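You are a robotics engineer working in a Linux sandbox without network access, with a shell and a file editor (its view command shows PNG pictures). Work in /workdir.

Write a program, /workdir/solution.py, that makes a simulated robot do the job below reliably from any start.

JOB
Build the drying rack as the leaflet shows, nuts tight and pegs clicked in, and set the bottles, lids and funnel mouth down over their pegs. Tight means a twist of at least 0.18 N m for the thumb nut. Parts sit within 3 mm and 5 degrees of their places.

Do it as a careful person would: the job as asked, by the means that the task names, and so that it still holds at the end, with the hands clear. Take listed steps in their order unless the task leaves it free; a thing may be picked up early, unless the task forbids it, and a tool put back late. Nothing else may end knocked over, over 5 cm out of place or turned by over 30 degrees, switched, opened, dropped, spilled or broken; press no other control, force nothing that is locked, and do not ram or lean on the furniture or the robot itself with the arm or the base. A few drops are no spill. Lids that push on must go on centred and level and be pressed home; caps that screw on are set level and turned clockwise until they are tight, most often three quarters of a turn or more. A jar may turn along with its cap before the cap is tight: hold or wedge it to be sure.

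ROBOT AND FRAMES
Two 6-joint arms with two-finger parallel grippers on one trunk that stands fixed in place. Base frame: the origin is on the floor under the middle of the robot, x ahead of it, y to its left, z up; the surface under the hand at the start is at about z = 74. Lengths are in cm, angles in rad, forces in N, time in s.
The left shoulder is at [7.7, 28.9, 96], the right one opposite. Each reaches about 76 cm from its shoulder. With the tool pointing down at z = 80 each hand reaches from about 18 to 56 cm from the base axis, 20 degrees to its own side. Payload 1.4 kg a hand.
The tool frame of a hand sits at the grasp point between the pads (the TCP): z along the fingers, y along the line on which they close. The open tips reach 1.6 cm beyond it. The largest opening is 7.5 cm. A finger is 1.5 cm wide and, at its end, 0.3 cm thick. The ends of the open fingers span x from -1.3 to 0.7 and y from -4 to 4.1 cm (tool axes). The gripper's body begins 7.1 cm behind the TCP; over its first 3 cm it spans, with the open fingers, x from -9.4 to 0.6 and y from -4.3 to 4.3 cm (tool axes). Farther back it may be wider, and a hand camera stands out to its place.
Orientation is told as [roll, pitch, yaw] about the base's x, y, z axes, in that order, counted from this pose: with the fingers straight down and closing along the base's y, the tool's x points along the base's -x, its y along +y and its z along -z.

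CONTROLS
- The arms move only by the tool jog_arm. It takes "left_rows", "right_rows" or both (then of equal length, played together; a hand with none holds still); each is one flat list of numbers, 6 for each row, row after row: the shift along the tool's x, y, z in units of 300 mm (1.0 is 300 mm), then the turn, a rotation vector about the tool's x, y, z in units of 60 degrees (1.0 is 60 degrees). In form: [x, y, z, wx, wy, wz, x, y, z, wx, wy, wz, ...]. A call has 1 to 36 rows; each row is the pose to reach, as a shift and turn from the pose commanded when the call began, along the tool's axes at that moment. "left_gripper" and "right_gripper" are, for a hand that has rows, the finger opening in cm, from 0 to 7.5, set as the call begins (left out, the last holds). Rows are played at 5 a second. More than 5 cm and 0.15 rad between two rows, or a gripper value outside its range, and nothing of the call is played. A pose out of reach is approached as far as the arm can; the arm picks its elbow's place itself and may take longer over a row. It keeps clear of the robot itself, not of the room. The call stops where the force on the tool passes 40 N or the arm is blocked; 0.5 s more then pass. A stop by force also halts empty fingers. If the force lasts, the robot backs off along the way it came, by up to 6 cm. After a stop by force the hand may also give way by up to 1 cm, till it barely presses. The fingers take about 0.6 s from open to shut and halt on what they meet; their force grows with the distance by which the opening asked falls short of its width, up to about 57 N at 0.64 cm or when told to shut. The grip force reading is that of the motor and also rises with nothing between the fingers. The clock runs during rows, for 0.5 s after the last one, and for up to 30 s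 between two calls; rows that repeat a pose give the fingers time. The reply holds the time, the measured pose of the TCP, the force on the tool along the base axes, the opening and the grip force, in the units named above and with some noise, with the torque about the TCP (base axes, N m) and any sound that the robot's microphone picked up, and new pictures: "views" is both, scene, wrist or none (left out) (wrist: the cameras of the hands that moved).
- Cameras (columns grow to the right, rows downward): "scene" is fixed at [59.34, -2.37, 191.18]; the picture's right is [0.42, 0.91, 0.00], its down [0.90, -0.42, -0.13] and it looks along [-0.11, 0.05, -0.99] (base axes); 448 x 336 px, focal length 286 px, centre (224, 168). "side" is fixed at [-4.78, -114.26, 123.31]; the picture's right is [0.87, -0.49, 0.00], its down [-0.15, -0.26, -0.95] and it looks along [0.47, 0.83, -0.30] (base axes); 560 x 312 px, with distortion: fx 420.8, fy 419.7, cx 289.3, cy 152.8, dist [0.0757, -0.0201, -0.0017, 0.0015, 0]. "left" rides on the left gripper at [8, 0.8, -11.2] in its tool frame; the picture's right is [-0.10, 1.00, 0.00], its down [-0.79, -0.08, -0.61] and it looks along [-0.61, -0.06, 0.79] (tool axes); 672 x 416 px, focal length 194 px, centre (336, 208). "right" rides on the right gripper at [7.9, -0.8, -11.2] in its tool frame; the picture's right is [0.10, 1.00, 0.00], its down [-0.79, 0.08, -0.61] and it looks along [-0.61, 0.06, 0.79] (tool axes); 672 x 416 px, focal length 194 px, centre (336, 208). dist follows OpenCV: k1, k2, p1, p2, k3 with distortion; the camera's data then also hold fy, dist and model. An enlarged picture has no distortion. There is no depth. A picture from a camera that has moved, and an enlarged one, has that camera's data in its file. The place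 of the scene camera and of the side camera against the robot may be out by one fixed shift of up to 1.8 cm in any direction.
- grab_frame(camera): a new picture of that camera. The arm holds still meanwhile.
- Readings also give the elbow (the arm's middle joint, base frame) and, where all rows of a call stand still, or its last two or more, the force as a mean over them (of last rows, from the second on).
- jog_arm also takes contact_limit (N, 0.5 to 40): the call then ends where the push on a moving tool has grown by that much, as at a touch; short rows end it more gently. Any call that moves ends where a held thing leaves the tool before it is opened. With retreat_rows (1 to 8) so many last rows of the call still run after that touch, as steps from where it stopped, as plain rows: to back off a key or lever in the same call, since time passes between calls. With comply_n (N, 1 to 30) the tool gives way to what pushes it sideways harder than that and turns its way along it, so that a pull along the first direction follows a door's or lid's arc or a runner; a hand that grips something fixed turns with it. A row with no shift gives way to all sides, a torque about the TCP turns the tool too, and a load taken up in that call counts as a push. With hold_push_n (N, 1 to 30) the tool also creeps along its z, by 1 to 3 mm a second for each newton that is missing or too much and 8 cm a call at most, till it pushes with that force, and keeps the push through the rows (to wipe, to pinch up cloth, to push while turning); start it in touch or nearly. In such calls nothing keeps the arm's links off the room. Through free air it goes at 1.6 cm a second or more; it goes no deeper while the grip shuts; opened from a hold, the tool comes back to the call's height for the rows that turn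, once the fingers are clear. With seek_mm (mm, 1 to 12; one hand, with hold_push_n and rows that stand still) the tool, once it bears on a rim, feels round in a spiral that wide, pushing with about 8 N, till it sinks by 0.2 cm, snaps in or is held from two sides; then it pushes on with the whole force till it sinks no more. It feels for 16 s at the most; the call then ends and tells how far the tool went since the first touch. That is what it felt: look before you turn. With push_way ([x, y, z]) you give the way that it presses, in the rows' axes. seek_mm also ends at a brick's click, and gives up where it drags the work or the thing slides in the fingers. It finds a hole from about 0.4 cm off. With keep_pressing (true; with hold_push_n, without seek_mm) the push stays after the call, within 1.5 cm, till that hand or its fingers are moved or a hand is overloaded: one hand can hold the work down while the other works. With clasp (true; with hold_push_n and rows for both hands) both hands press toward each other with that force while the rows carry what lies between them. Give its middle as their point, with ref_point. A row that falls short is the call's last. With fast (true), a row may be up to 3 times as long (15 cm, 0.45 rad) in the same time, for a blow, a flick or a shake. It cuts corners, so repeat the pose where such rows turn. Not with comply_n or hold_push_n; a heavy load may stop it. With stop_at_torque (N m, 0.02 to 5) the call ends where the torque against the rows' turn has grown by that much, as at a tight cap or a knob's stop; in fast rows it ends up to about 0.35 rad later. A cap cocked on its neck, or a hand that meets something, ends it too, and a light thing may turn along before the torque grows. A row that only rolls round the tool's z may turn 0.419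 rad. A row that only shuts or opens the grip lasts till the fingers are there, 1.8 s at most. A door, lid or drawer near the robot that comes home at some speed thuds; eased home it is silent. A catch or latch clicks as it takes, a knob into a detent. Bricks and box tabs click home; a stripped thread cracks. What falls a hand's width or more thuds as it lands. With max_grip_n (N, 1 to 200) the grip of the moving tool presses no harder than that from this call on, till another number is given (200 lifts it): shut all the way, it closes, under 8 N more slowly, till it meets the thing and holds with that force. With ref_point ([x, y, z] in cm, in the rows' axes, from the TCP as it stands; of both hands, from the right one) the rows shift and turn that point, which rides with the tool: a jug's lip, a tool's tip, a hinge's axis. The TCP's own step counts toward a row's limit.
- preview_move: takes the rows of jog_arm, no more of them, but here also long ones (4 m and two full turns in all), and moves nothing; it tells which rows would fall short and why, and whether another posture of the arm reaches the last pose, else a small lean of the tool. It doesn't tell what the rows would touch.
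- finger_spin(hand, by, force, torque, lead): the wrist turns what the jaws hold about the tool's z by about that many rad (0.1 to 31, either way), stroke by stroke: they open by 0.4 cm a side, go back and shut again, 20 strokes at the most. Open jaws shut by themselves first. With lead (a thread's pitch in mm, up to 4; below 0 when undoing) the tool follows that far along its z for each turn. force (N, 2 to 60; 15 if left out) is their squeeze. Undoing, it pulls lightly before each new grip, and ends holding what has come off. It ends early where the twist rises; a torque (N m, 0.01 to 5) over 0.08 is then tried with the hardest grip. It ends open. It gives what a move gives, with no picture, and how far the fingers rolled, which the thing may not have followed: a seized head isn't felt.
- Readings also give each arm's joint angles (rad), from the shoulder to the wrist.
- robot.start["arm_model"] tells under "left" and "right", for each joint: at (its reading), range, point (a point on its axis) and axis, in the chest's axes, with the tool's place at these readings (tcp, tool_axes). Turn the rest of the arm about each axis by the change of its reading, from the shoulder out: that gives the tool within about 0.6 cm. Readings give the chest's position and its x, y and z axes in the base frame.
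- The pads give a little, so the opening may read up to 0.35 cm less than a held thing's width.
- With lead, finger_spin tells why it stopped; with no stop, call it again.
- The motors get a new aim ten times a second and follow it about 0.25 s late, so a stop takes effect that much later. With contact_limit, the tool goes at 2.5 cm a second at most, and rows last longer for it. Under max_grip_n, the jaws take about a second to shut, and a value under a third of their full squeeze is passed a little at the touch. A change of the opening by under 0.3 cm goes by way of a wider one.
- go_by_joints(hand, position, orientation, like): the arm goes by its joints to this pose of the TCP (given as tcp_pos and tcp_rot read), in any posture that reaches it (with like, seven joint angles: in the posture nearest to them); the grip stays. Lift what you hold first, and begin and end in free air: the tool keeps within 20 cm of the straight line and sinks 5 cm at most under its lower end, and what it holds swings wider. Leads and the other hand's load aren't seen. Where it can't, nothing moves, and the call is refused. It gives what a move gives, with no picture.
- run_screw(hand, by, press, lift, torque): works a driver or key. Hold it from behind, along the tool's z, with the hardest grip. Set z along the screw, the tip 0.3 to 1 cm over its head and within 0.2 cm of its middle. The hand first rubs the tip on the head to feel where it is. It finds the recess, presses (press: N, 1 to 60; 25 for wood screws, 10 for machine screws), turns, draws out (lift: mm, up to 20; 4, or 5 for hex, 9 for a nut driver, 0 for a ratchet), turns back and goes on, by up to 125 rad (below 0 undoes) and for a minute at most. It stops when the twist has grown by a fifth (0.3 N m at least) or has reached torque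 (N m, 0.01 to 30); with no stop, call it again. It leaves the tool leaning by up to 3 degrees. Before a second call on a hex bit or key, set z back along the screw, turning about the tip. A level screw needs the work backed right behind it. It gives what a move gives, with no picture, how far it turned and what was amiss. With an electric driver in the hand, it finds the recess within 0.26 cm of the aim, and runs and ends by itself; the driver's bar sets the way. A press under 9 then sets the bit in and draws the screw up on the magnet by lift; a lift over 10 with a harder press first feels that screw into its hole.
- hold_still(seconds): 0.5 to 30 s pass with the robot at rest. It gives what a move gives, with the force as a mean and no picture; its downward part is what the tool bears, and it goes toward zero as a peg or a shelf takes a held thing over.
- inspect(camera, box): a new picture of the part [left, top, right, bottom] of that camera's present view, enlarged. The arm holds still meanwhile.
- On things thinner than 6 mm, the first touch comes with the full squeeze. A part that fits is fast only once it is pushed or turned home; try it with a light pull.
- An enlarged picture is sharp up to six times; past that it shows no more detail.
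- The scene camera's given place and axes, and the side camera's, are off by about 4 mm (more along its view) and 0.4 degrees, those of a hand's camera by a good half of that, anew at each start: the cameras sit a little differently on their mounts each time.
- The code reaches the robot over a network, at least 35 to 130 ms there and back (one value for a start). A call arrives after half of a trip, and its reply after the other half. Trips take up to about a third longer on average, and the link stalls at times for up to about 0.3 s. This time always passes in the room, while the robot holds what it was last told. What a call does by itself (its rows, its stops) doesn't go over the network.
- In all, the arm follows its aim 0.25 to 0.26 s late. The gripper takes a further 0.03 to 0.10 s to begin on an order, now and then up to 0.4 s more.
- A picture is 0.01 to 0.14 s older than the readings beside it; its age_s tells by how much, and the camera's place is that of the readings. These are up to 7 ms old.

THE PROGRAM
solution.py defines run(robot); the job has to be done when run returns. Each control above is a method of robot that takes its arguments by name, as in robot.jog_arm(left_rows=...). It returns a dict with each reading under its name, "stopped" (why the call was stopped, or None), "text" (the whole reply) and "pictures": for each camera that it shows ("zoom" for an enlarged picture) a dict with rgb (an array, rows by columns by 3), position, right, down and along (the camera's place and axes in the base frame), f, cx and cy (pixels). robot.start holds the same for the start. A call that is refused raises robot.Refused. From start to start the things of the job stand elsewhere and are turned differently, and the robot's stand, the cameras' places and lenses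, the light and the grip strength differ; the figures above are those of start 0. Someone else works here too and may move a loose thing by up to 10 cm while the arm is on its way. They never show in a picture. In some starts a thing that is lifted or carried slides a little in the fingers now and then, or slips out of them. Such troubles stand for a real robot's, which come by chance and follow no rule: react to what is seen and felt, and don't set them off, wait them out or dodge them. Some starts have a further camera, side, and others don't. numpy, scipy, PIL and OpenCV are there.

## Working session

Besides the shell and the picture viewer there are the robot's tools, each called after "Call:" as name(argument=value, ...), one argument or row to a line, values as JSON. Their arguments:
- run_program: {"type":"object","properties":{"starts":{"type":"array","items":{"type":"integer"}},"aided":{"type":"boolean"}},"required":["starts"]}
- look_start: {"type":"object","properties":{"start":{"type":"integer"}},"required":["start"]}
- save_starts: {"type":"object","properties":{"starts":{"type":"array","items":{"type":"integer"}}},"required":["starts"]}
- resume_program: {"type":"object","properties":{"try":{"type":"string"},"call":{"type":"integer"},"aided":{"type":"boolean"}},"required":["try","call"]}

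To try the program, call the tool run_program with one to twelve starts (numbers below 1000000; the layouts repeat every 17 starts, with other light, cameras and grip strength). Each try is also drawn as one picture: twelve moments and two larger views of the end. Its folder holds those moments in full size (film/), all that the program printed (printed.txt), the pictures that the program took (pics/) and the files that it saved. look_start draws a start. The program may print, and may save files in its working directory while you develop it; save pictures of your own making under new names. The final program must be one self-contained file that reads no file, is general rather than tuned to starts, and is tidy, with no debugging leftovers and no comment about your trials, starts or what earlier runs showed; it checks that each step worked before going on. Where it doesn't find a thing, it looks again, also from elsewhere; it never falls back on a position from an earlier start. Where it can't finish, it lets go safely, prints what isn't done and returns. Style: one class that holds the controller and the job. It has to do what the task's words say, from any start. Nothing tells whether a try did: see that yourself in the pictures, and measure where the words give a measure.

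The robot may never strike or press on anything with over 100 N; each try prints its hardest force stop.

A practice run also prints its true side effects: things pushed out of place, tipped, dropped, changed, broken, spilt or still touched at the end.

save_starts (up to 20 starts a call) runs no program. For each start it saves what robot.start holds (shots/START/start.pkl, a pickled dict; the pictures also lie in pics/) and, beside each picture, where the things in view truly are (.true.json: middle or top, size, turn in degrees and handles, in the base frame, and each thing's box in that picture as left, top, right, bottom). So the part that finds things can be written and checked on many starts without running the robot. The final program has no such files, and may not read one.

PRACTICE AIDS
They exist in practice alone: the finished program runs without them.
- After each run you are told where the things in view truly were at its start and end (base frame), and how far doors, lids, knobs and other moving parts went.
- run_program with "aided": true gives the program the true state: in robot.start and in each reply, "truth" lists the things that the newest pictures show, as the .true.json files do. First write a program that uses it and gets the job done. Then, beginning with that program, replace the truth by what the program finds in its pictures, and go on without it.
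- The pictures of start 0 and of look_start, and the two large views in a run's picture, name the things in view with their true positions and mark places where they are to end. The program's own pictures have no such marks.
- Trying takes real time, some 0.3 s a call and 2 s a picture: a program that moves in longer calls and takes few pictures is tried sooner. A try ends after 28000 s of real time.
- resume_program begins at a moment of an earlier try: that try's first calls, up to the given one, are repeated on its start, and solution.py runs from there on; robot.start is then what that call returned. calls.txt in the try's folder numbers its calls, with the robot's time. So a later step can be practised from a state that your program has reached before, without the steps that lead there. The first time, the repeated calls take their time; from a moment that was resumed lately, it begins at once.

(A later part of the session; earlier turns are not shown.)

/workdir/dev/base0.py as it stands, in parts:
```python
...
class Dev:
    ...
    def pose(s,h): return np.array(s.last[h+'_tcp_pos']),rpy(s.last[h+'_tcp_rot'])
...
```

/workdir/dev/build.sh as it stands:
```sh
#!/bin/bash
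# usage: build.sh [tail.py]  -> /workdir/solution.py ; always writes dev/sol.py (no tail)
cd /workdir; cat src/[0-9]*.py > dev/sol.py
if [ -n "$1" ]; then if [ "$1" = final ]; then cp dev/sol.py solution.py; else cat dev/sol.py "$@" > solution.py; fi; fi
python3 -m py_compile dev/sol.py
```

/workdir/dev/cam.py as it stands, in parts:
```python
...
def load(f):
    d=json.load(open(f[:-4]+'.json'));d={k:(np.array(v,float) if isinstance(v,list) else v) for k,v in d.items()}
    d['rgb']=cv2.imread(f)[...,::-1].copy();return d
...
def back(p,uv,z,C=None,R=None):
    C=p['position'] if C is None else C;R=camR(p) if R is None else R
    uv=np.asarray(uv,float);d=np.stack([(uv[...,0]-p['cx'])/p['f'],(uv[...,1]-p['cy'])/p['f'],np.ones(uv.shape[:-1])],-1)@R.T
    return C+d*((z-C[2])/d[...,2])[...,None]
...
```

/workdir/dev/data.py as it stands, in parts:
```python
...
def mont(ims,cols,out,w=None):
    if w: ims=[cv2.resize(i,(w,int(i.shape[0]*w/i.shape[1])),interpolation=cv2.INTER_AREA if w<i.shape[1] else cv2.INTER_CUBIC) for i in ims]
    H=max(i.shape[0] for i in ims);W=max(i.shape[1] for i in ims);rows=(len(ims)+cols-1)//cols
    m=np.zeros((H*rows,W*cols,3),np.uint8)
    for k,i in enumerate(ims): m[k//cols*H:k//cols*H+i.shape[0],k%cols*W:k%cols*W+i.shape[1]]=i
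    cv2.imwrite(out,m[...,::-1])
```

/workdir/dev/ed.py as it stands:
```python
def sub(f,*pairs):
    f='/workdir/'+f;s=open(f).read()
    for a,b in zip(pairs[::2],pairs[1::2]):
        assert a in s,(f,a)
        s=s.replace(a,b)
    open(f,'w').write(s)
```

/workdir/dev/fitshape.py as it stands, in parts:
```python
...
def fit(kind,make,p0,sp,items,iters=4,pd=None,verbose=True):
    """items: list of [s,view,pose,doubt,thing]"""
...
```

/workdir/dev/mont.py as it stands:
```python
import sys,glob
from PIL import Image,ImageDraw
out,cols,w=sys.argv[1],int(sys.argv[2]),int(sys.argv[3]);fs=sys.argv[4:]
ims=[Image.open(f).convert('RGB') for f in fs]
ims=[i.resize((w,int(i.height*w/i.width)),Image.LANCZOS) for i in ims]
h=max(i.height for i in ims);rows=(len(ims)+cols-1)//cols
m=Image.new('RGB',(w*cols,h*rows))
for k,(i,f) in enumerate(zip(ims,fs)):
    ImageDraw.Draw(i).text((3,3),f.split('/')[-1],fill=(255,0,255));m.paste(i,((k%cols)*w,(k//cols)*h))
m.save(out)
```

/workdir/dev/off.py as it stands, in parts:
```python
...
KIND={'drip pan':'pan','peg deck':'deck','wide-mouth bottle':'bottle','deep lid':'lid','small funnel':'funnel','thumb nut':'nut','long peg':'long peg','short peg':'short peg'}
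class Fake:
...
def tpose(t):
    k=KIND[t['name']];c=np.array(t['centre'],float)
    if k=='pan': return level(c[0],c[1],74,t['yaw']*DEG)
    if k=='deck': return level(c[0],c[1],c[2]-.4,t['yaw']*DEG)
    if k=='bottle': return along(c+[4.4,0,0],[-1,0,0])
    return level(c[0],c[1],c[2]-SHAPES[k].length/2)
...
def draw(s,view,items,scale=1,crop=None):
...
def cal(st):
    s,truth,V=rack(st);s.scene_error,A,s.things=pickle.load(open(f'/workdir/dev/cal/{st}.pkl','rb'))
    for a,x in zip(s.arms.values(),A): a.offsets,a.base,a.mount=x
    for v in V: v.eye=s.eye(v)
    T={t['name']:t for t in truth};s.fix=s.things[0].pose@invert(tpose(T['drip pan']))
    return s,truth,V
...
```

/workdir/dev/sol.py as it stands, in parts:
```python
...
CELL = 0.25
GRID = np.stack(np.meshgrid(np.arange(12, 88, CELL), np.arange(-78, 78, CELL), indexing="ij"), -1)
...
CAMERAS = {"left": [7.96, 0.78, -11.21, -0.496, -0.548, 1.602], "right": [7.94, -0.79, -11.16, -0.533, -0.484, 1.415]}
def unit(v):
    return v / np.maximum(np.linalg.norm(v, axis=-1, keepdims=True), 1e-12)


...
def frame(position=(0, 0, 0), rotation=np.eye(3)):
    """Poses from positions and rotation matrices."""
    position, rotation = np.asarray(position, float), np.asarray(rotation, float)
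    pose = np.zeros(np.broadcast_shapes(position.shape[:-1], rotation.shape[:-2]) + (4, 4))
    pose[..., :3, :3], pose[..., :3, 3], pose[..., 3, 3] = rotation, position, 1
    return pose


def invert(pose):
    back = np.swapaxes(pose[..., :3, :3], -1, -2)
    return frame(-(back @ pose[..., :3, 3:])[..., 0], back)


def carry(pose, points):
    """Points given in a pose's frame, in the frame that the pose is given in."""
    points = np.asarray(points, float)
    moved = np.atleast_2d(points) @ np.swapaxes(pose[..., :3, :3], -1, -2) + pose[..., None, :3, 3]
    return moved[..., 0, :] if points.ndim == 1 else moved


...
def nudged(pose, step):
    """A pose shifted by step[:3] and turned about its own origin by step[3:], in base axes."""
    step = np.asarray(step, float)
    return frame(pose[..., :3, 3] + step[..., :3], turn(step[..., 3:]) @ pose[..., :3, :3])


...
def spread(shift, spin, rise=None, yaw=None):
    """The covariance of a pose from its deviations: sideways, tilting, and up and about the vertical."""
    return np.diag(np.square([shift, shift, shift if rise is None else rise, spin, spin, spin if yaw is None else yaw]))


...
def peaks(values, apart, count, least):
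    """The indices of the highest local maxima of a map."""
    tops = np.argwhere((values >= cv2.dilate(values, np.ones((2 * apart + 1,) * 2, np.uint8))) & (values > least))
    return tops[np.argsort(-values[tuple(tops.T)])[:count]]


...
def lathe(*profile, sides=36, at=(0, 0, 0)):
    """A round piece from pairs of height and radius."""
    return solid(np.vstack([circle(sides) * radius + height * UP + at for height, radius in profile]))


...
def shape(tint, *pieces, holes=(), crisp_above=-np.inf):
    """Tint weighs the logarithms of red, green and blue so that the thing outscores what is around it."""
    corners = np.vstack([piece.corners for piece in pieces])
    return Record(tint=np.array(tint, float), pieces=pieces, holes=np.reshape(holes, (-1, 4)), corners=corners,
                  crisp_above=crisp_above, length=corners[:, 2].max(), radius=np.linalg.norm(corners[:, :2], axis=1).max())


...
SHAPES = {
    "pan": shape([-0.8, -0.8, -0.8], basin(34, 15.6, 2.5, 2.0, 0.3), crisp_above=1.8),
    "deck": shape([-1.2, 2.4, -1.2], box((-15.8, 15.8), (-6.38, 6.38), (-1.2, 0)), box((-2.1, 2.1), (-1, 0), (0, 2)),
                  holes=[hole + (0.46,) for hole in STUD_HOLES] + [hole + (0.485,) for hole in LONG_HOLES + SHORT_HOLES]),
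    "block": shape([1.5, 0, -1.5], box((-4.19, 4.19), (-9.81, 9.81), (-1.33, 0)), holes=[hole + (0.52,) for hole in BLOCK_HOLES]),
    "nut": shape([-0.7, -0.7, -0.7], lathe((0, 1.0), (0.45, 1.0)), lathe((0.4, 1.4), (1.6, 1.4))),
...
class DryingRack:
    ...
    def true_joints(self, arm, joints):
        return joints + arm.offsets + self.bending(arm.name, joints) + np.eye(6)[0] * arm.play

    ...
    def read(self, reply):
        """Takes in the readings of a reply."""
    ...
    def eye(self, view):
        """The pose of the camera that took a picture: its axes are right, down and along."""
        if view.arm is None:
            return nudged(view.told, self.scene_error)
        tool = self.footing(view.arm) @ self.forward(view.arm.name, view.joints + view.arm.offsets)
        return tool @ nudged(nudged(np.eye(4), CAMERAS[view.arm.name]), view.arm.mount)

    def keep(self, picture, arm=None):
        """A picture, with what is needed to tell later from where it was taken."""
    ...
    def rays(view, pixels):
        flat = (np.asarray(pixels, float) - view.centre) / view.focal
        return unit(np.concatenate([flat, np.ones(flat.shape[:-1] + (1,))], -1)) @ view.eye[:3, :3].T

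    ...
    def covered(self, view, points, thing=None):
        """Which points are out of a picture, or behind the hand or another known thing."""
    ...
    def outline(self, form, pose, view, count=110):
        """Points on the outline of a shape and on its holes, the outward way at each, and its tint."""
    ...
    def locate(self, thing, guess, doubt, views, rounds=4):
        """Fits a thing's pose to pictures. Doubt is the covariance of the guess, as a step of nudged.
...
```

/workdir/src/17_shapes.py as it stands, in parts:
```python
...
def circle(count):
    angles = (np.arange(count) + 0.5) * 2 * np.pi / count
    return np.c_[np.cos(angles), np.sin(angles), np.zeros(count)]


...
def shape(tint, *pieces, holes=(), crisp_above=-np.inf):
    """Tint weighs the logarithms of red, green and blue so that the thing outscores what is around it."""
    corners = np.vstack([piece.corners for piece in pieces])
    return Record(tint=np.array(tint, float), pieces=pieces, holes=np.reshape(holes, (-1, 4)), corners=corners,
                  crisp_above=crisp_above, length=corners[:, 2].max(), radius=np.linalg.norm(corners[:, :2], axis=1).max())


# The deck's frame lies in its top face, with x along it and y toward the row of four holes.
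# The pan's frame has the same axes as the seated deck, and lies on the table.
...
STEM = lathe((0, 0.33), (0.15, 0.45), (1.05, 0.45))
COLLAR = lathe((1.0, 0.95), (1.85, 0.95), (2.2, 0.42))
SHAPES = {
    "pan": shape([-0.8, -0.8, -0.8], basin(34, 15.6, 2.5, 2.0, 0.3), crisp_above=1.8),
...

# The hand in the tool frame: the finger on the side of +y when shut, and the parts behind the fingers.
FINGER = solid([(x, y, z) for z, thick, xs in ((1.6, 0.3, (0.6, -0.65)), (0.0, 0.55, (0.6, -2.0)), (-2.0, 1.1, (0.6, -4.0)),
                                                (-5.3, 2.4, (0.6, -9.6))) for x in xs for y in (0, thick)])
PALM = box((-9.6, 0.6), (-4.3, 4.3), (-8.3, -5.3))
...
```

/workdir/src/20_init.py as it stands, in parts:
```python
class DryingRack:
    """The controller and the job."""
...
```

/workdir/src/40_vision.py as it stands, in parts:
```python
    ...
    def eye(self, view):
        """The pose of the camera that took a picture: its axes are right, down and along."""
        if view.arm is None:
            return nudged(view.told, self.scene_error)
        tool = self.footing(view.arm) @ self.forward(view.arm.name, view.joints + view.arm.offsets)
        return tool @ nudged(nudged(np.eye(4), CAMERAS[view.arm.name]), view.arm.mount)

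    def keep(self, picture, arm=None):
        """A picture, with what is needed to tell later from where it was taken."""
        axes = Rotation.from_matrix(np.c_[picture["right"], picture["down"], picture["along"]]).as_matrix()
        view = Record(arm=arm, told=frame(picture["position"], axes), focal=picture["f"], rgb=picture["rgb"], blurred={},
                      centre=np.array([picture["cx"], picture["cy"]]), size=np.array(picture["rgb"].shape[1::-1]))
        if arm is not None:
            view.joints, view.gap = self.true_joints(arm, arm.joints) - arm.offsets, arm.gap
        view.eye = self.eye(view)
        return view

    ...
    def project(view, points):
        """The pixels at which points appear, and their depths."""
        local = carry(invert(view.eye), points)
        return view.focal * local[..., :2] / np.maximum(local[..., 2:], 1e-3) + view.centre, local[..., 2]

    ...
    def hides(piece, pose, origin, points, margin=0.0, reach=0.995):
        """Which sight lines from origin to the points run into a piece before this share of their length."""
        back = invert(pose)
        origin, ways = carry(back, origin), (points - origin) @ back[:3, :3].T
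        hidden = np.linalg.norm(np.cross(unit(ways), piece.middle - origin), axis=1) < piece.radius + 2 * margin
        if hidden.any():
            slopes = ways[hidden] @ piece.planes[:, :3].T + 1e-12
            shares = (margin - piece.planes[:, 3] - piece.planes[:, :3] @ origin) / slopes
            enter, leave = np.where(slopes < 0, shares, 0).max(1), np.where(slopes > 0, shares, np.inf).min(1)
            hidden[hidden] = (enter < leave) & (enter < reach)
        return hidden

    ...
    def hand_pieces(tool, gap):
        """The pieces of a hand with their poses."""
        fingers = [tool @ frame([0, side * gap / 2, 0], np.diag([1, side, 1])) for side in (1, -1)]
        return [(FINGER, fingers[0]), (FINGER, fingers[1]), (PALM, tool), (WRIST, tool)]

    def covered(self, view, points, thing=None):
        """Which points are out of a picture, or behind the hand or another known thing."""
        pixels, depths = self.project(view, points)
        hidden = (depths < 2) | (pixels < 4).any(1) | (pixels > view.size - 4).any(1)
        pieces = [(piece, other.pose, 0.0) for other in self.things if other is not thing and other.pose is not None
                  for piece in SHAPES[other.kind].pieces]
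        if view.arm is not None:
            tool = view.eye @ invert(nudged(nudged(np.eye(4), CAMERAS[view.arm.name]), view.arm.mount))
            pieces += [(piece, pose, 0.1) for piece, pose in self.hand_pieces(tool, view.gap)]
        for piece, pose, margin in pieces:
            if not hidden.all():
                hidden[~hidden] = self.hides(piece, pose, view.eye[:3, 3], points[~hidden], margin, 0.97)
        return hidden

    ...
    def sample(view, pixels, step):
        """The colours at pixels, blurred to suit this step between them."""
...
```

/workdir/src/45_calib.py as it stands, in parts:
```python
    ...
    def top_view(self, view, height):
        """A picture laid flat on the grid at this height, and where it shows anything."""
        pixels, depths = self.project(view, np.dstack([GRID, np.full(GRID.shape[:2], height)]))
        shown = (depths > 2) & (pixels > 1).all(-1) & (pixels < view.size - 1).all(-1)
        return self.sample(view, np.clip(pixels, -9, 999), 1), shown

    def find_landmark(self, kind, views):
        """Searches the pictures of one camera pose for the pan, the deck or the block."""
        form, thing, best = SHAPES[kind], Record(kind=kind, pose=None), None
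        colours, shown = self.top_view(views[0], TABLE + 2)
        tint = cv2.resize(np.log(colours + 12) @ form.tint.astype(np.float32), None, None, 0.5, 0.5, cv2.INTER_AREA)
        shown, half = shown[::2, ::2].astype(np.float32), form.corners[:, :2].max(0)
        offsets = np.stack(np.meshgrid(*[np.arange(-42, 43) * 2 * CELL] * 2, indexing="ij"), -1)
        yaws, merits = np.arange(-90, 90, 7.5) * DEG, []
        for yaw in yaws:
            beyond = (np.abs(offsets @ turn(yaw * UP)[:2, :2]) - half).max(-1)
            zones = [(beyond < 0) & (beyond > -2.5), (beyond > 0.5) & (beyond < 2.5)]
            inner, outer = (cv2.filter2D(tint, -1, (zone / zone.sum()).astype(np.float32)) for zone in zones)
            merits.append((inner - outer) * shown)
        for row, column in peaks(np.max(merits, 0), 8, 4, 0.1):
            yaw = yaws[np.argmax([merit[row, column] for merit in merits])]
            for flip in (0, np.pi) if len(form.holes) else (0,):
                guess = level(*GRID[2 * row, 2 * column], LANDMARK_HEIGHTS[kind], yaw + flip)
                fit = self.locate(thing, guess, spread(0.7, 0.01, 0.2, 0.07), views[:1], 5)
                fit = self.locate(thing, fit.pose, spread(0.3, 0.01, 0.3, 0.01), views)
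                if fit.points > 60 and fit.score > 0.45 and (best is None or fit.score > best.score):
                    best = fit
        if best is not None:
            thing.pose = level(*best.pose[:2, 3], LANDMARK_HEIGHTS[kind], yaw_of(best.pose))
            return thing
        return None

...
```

```bash
cd /workdir; cat > /tmp/t7.py <<'E'
from fitshape import *
import cam,json
kinds=sys.argv[1].split(',')
IT={k:[] for k in kinds}
for st in (1,8,10,6,12,15):
    s,truth,V=cal(st)
    for t in truth:
        k=KIND[t['name']]
        if k not in IT or (t['tilt'] and k!='bottle'): continue
        th=Record(kind=k,pose=s.fix@tpose(t))
        for v in V[9:]:
            if v.tag!='tile' or np.linalg.norm(v.eye[:3,3]-th.pose[:3,3])>36: continue
            P=s.outline(SHAPES[k],th.pose,v)[0]
            if s.covered(v,P,th).any(): continue
            IT[k].append([s,v,th.pose,spread(.15,.004,.08),th])
    for v in V: 
        if not any(I[1] is v for k in IT for I in IT[k]): v.rgb=None
# close-ups
s=DryingRack(Fake(13));CU={'funnel':[('004',(327,125),0)],'lid':[('010',(338,185),0)],'nut':[('016',(328,50),0)],'long peg':[('022',(355,25),0)],'short peg':[('027',(356,42),0)]}
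for k in kinds:
    for n,px,h in CU.get(k,[]):
        v=s.keep(cam.load(f'/workdir/runs/007_start13/pics/{n}_zoom.png'));th=Record(kind=k,pose=None);best=None
        for d in np.arange(8,24,.7):
            g=frame(v.eye[:3,3]+d*s.rays(v,px));r=s.locate(th,g,spread(.2,.04,yaw=1e-3),[v],6)
            if best is None or r.score>best.score: best=r
        print(k,'closeup',best.score,np.linalg.norm(best.pose[:3,3]-v.eye[:3,3]),best.pose[:3,2])
        for _ in range(5): IT[k].append([s,v,best.pose,spread(.5,.03,yaw=1e-3),th])
def peg(tint):
    return lambda r0,h0,r1,h1,r2,h2,h3,r3,h4,r4,L,r5: shape(tint,lathe((0,r0),(h0,r1),(h1+.05,r1)),lathe((h1,r2),(h2,r2),(h3,r3)),lathe((h3-.1,r3),(h4,r4),(L,r5)))
M={'long peg':(peg([0,0,0]),[.33,.15,.45,1.,.95,1.85,2.2,.42,6.7,.4,6.9,.28],[.1]*4+[.003]+[.1]*7),
'short peg':(peg([.8,.4,-1.2]),[.33,.15,.45,1.,.95,1.85,2.2,.42,3.05,.4,3.3,.27],[.1]*4+[.003]+[.1]*7),
'nut':(lambda r0,h0,r1,L:shape([-.7]*3,lathe((0,r0),(h0+.05,r0)),lathe((h0,r1),(L,r1))),[1,.4,1.38,1.6],[.1]*4),
'lid':(lambda r0,r,h,L,r1:shape([-1,-.6,1.6],lathe((0,r0),(h,r),(L,r1))),[1.8,1.8,2.5,2.7,1.65],[.1]*5),
'funnel':(lambda r0,h0,r01,h1,r1,L,r2:shape([1.6,-1,-.6],lathe((0,r0),(h0,r01),(h1,r1)),lathe((h1-.1,r1),(L,r2))),[2.6,.5,2.6,3.8,.65,6.6,.55],[.2]*7),
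'bottle':(lambda r0,h0,h1,r1,L:shape([-2.5,.5,2],lathe((0,r0),(h0+.1,r0)),lathe((h0,r0),(h1,r1),(L,r1))),[1.55,1.3,2.1,2.1,8.8],[.2]*5)}
ims=[]
for k in kinds:
    print(k,len(IT[k]));IT[k]=IT[k][-45:]
    p=fit(k,*M[k],IT[k],5,verbose=False);print(np.array2string(p,precision=3))
    for I in IT[k][-1:]+IT[k][0:40:14]:
        if len(I)>5: ims.append(draw(I[0],I[1],[(I[4],I[5].pose)],3,crop=300))
data.mont(ims,4,sys.argv[2])
E
(dev/py /tmp/t7.py "long peg,nut,bottle" /tmp/a.png > /tmp/o1 2>&1 &  dev/py /tmp/t7.py "short peg,lid,funnel" /tmp/b.png >/tmp/o2 2>&1; wait); cat /tmp/o1 /tmp/o2;  python3 dev/mont.py /tmp/c.png 2 800 /tmp/a.png /tmp/b.png
```

```text
long peg closeup 0.4010565990282355 19.92103627964449 [-0.   -0.03  1.  ]
nut closeup 0.5543000789603971 18.24454826057142 [ 0.11 -0.    0.99]
long peg 19
   sd [0.1   0.016 0.022 0.027 0.002 0.026 0.049 0.005 0.028 0.004 0.034 0.023]
[0.33  0.145 0.467 1.029 0.951 1.93  2.182 0.444 6.607 0.402 6.943 0.228]
nut 6
   sd [0.016 0.011 0.008 0.016]
[1.013 0.384 1.378 1.497]
bottle 42
   sd [0.005 0.019 0.017 0.002 0.007]
[1.48  1.085 2.028 2.12  8.689]
short peg closeup 0.43384358219236246 19.165246628768436 [-0.07 -0.02  1.  ]
lid closeup 0.5614286196152104 17.88170839756596 [-0.06  0.    1.  ]
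funnel closeup 0.4221129875328036 18.41567053676526 [-0.    0.02  1.  ]
short peg 9
   sd [0.1   0.054 0.006 0.043 0.003 0.043 0.1   0.016 0.045 0.007 0.046 0.016]
[0.33  0.09  0.441 1.036 0.946 1.875 2.203 0.46  2.994 0.386 3.262 0.266]
lid 14
   sd [0.005 0.003 0.01  0.015 0.013]
[1.757 1.774 2.524 2.68  1.643]
funnel 5
   sd [0.032 0.032 0.032 0.154 0.098 0.2   0.024]
[2.643 0.496 2.595 3.756 0.599 6.6   0.532]
```

View /tmp/c.png

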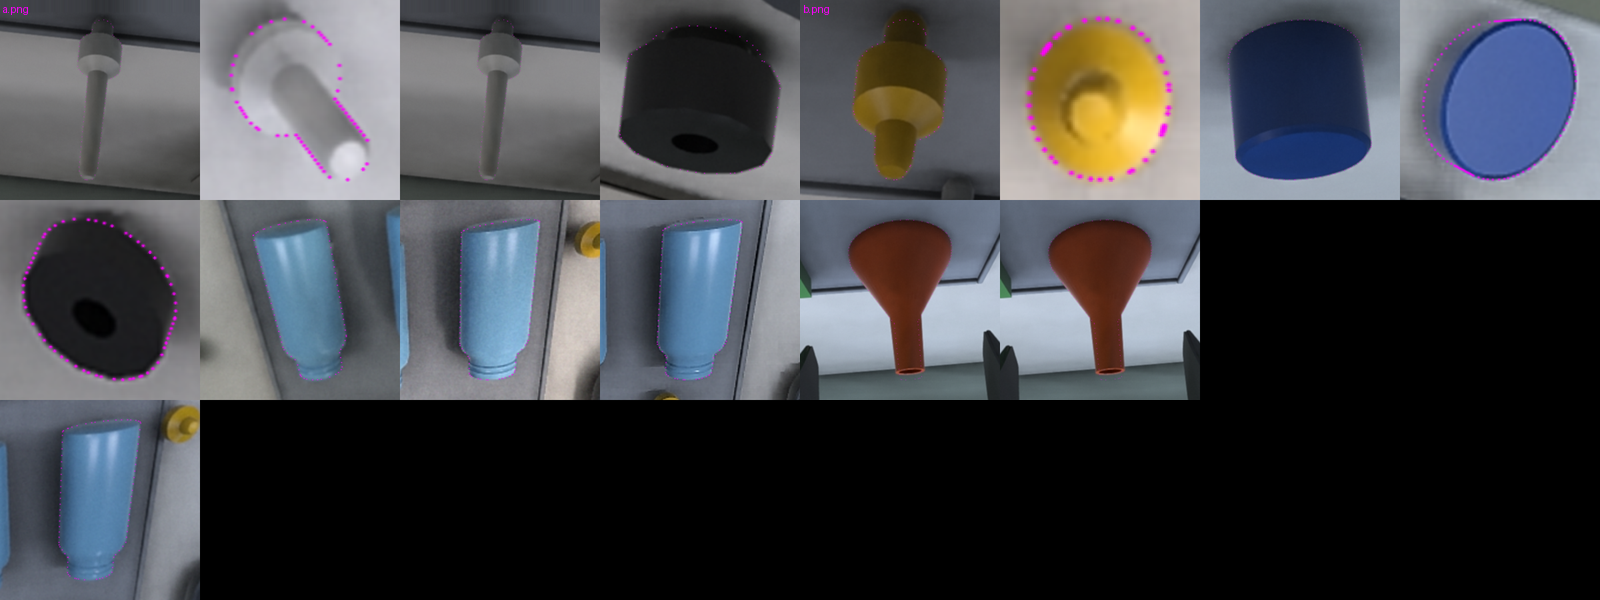

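```bash
cd /workdir; cat > /tmp/e.py <<'E'
from ed import sub
s=open('/workdir/src/17_shapes.py').read()
a=s.index('STEM = ');b=s.index('SHAPES = ')
s=s[:a]+'''STEM = lathe((0, 0.33), (0.13, 0.45), (1.08, 0.45))
COLLAR = lathe((1.03, 0.95), (1.9, 0.95), (2.2, 0.45))
'''+s[b:]
a=s.index('    "nut"');b=s.index('}\n\n# The hand')
s=s[:a]+'''    "nut": shape([-0.7, -0.7, -0.7], lathe((0, 1.0), (0.45, 1.0)), lathe((0.4, 1.38), (1.55, 1.38))),
    "long peg": shape([0, 0, 0], STEM, COLLAR, lathe((2.1, 0.445), (6.62, 0.4), (6.9, 0.25))),
    "short peg": shape([0.8, 0.4, -1.2], STEM, COLLAR, lathe((2.1, 0.46), (3.0, 0.385), (3.28, 0.27))),
    "bottle": shape([-2.5, 0.5, 2.0], lathe((0, 1.48), (1.2, 1.48)), lathe((1.1, 1.48), (2.03, 2.12), (8.72, 2.12))),
    "funnel": shape([1.6, -1.0, -0.6], lathe((0, 2.64), (0.5, 2.6), (3.76, 0.6)), lathe((3.66, 0.6), (6.6, 0.53))),
    "lid": shape([-1.0, -0.6, 1.6], lathe((0, 1.77), (2.52, 1.77), (2.68, 1.64))),
'''+s[b:]
s=s.replace('''    corners = np.vstack([piece.corners for piece in pieces])
''','''    corners = np.vstack([piece.corners for piece in pieces])
    middle = (corners.min(0) + corners.max(0)) / 2
''').replace('''radius=np.linalg.norm(corners[:, :2], axis=1).max())


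# The deck''','''radius=np.linalg.norm(corners[:, :2], axis=1).max(),
                  middle=middle, bound=np.linalg.norm(corners - middle, axis=1).max())


# The deck''')
open('/workdir/src/17_shapes.py','w').write(s)
sub('src/40_vision.py','''        pieces = [(piece, other.pose, 0.0) for other in self.things if other is not thing and other.pose is not None
                  for piece in SHAPES[other.kind].pieces]
''','''        origin, pieces = view.eye[:3, 3], []
        if hidden.all():
            return hidden
        sights = unit(points[~hidden] - origin)
        for other in self.things:
            if other is not thing and other.pose is not None:
                form = SHAPES[other.kind]
                way = other.pose[:3, :3] @ form.middle + other.pose[:3, 3] - origin
                if (sights @ way).max() ** 2 > way @ way - form.bound ** 2:
                    pieces += [(piece, other.pose, 0.0) for piece in form.pieces]
''','''            tool = view.eye @ invert(nudged(nudged(np.eye(4), CAMERAS[view.arm.name]), view.arm.mount))
            pieces += [(piece, pose, 0.1) for piece, pose in self.hand_pieces(tool, view.gap)]
''','''            pieces += [(piece, view.eye @ pose, 0.1) for piece, pose in view.hand]
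''',"self.hides(piece, pose, view.eye[:3, 3], points[~hidden], margin, 0.97)","self.hides(piece, pose, origin, points[~hidden], margin, 0.97)",
'''        return tool @ nudged(nudged(np.eye(4), CAMERAS[view.arm.name]), view.arm.mount)
''','''        return tool @ self.camera_on(view.arm)

    @staticmethod
    def camera_on(arm):
        return nudged(nudged(np.eye(4), CAMERAS[arm.name]), arm.mount)
''','''            view.joints, view.gap = self.true_joints(arm, arm.joints) - arm.offsets, arm.gap
''','''            view.joints = self.true_joints(arm, arm.joints) - arm.offsets
            view.hand = self.hand_pieces(invert(self.camera_on(arm)), arm.gap)
''','''        back = invert(pose)
        origin, ways = carry(back, origin), (points - origin) @ back[:3, :3].T
        hidden = np.linalg.norm(np.cross(unit(ways), piece.middle - origin), axis=1) < piece.radius + 2 * margin
''','''        origin, ways = (origin - pose[:3, 3]) @ pose[:3, :3], (points - origin) @ pose[:3, :3]
        way = piece.middle - origin
        hidden = (ways @ way) ** 2 > (way @ way - (piece.radius + 2 * margin) ** 2) * (ways ** 2).sum(1)
''','''        local = carry(invert(view.eye), points)
''','''        local = (points - view.eye[:3, 3]) @ view.eye[:3, :3]
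''')
sub('src/45_calib.py','''        pixels, depths = self.project(view, np.dstack([GRID, np.full(GRID.shape[:2], height)]))
        shown = (depths > 2) & (pixels > 1).all(-1) & (pixels < view.size - 1).all(-1)
        return self.sample(view, np.clip(pixels, -9, 999), 1), shown
''','''        lens = np.array([[view.focal, 0, view.centre[0] - 0.5], [0, view.focal, view.centre[1] - 0.5], [0, 0, 1]])
        cells = np.c_[[0, CELL, 0], [CELL, 0, 0], np.r_[GRID[0, 0], height] - view.eye[:3, 3]]
        colours = cv2.warpPerspective(cv2.GaussianBlur(view.rgb, (0, 0), 0.7), lens @ view.eye[:3, :3].T @ cells,
                                      GRID.shape[1::-1], None, cv2.INTER_LINEAR | cv2.WARP_INVERSE_MAP, cv2.BORDER_REPLICATE)
        coarse = GRID[2::4, 2::4]
        points = np.dstack([coarse, np.full(coarse.shape[:2], height + 1)]).reshape(-1, 3)
        shown = (~self.covered(view, points) & (self.project(view, points)[1] < (60 if view.arm else 200)))
        shown = cv2.erode(shown.reshape(coarse.shape[:2]).astype(np.uint8), np.ones((2, 2), np.uint8))
        return colours.astype(np.float32), np.kron(shown, np.ones((4, 4), np.float32))
''','shown[::2, ::2].astype(np.float32)','shown[::2, ::2]')
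E
dev/py /tmp/e.py; dev/build.sh; cat > /tmp/t8.py <<'E'
from off import *
ims=[]
for st in map(int,sys.argv[1:]):
    s,truth,V=cal(st);t0=time.time()
    N=0;A=0;C=0;K={k:0 for k in ('nut','short peg','lid','funnel','bottle')}
    for v in V:
        if v.tag!='tile': continue
        c,sh=s.top_view(v,75.3);L=np.log(c+12);N=N+sh;C=C+c*sh[...,None]
        g=L.mean(2);e=cv2.cornerMinEigenVal(g,7,3);pale=cv2.erode(((np.ptp(L,axis=2)<.3)&(c.mean(2)>50)).astype(np.uint8),np.ones((7,7),np.uint8))
        e=np.sqrt(np.maximum(e,0));A=A+e/(e+.02)*sh*pale
    print(time.time()-t0)
    A=A/(N+.5);C=C/(N[...,None]+1e-3)
    im=C.astype(np.uint8);a=cv2.cvtColor(np.clip(A*400,0,255).astype(np.uint8),cv2.COLOR_GRAY2RGB)
    P=peaks(A,6,60,.1)
    for t in truth:
        if t['name']=='long peg':
            p=(carry(s.fix,t['centre'])[:2]-GRID[0,0])/CELL;cv2.circle(a,(int(p[1]),int(p[0])),14,(255,0,0));d=np.linalg.norm(P-p,axis=1)*CELL
            print(st,t['tilt'],'rank',d.argmin(),d.min().round(2),A[tuple(P[d.argmin()])].round(2),'views',N[int(p[0]),int(p[1])])
    ims+=[im[::-1,::-1],a[::-1,::-1]]
data.mont(ims,2,'/tmp/a.png')
E
dev/py /tmp/t8.py 1 2 12 13
```

```text
1.6348392963409424
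1 0 rank 8 1.22 0.79 views 5.0
1 99 rank 0 2.57 0.84 views 4.0
1 0 rank 7 0.72 0.8 views 7.0
1 0 rank 10 1.09 0.79 views 5.0
1.5231122970581055
2 0 rank 3 0.44 0.78 views 4.0
2 0 rank 5 0.19 0.77 views 6.0
2 0 rank 13 1.18 0.69 views 2.0
2 97 rank 44 2.09 0.55 views 7.0
1.5230820178985596
12 0 rank 4 0.68 0.81 views 7.0
12 0 rank 7 1.31 0.77 views 5.0
12 67 rank 3 2.74 0.81 views 6.0
12 0 rank 2 0.91 0.81 views 8.0
1.4968280792236328
13 0 rank 4 1.18 0.79 views 8.0
13 0 rank 5 0.54 0.79 views 5.0
13 0 rank 7 0.47 0.77 views 5.0
13 0 rank 44 0.14 0.56 views 3.0
```

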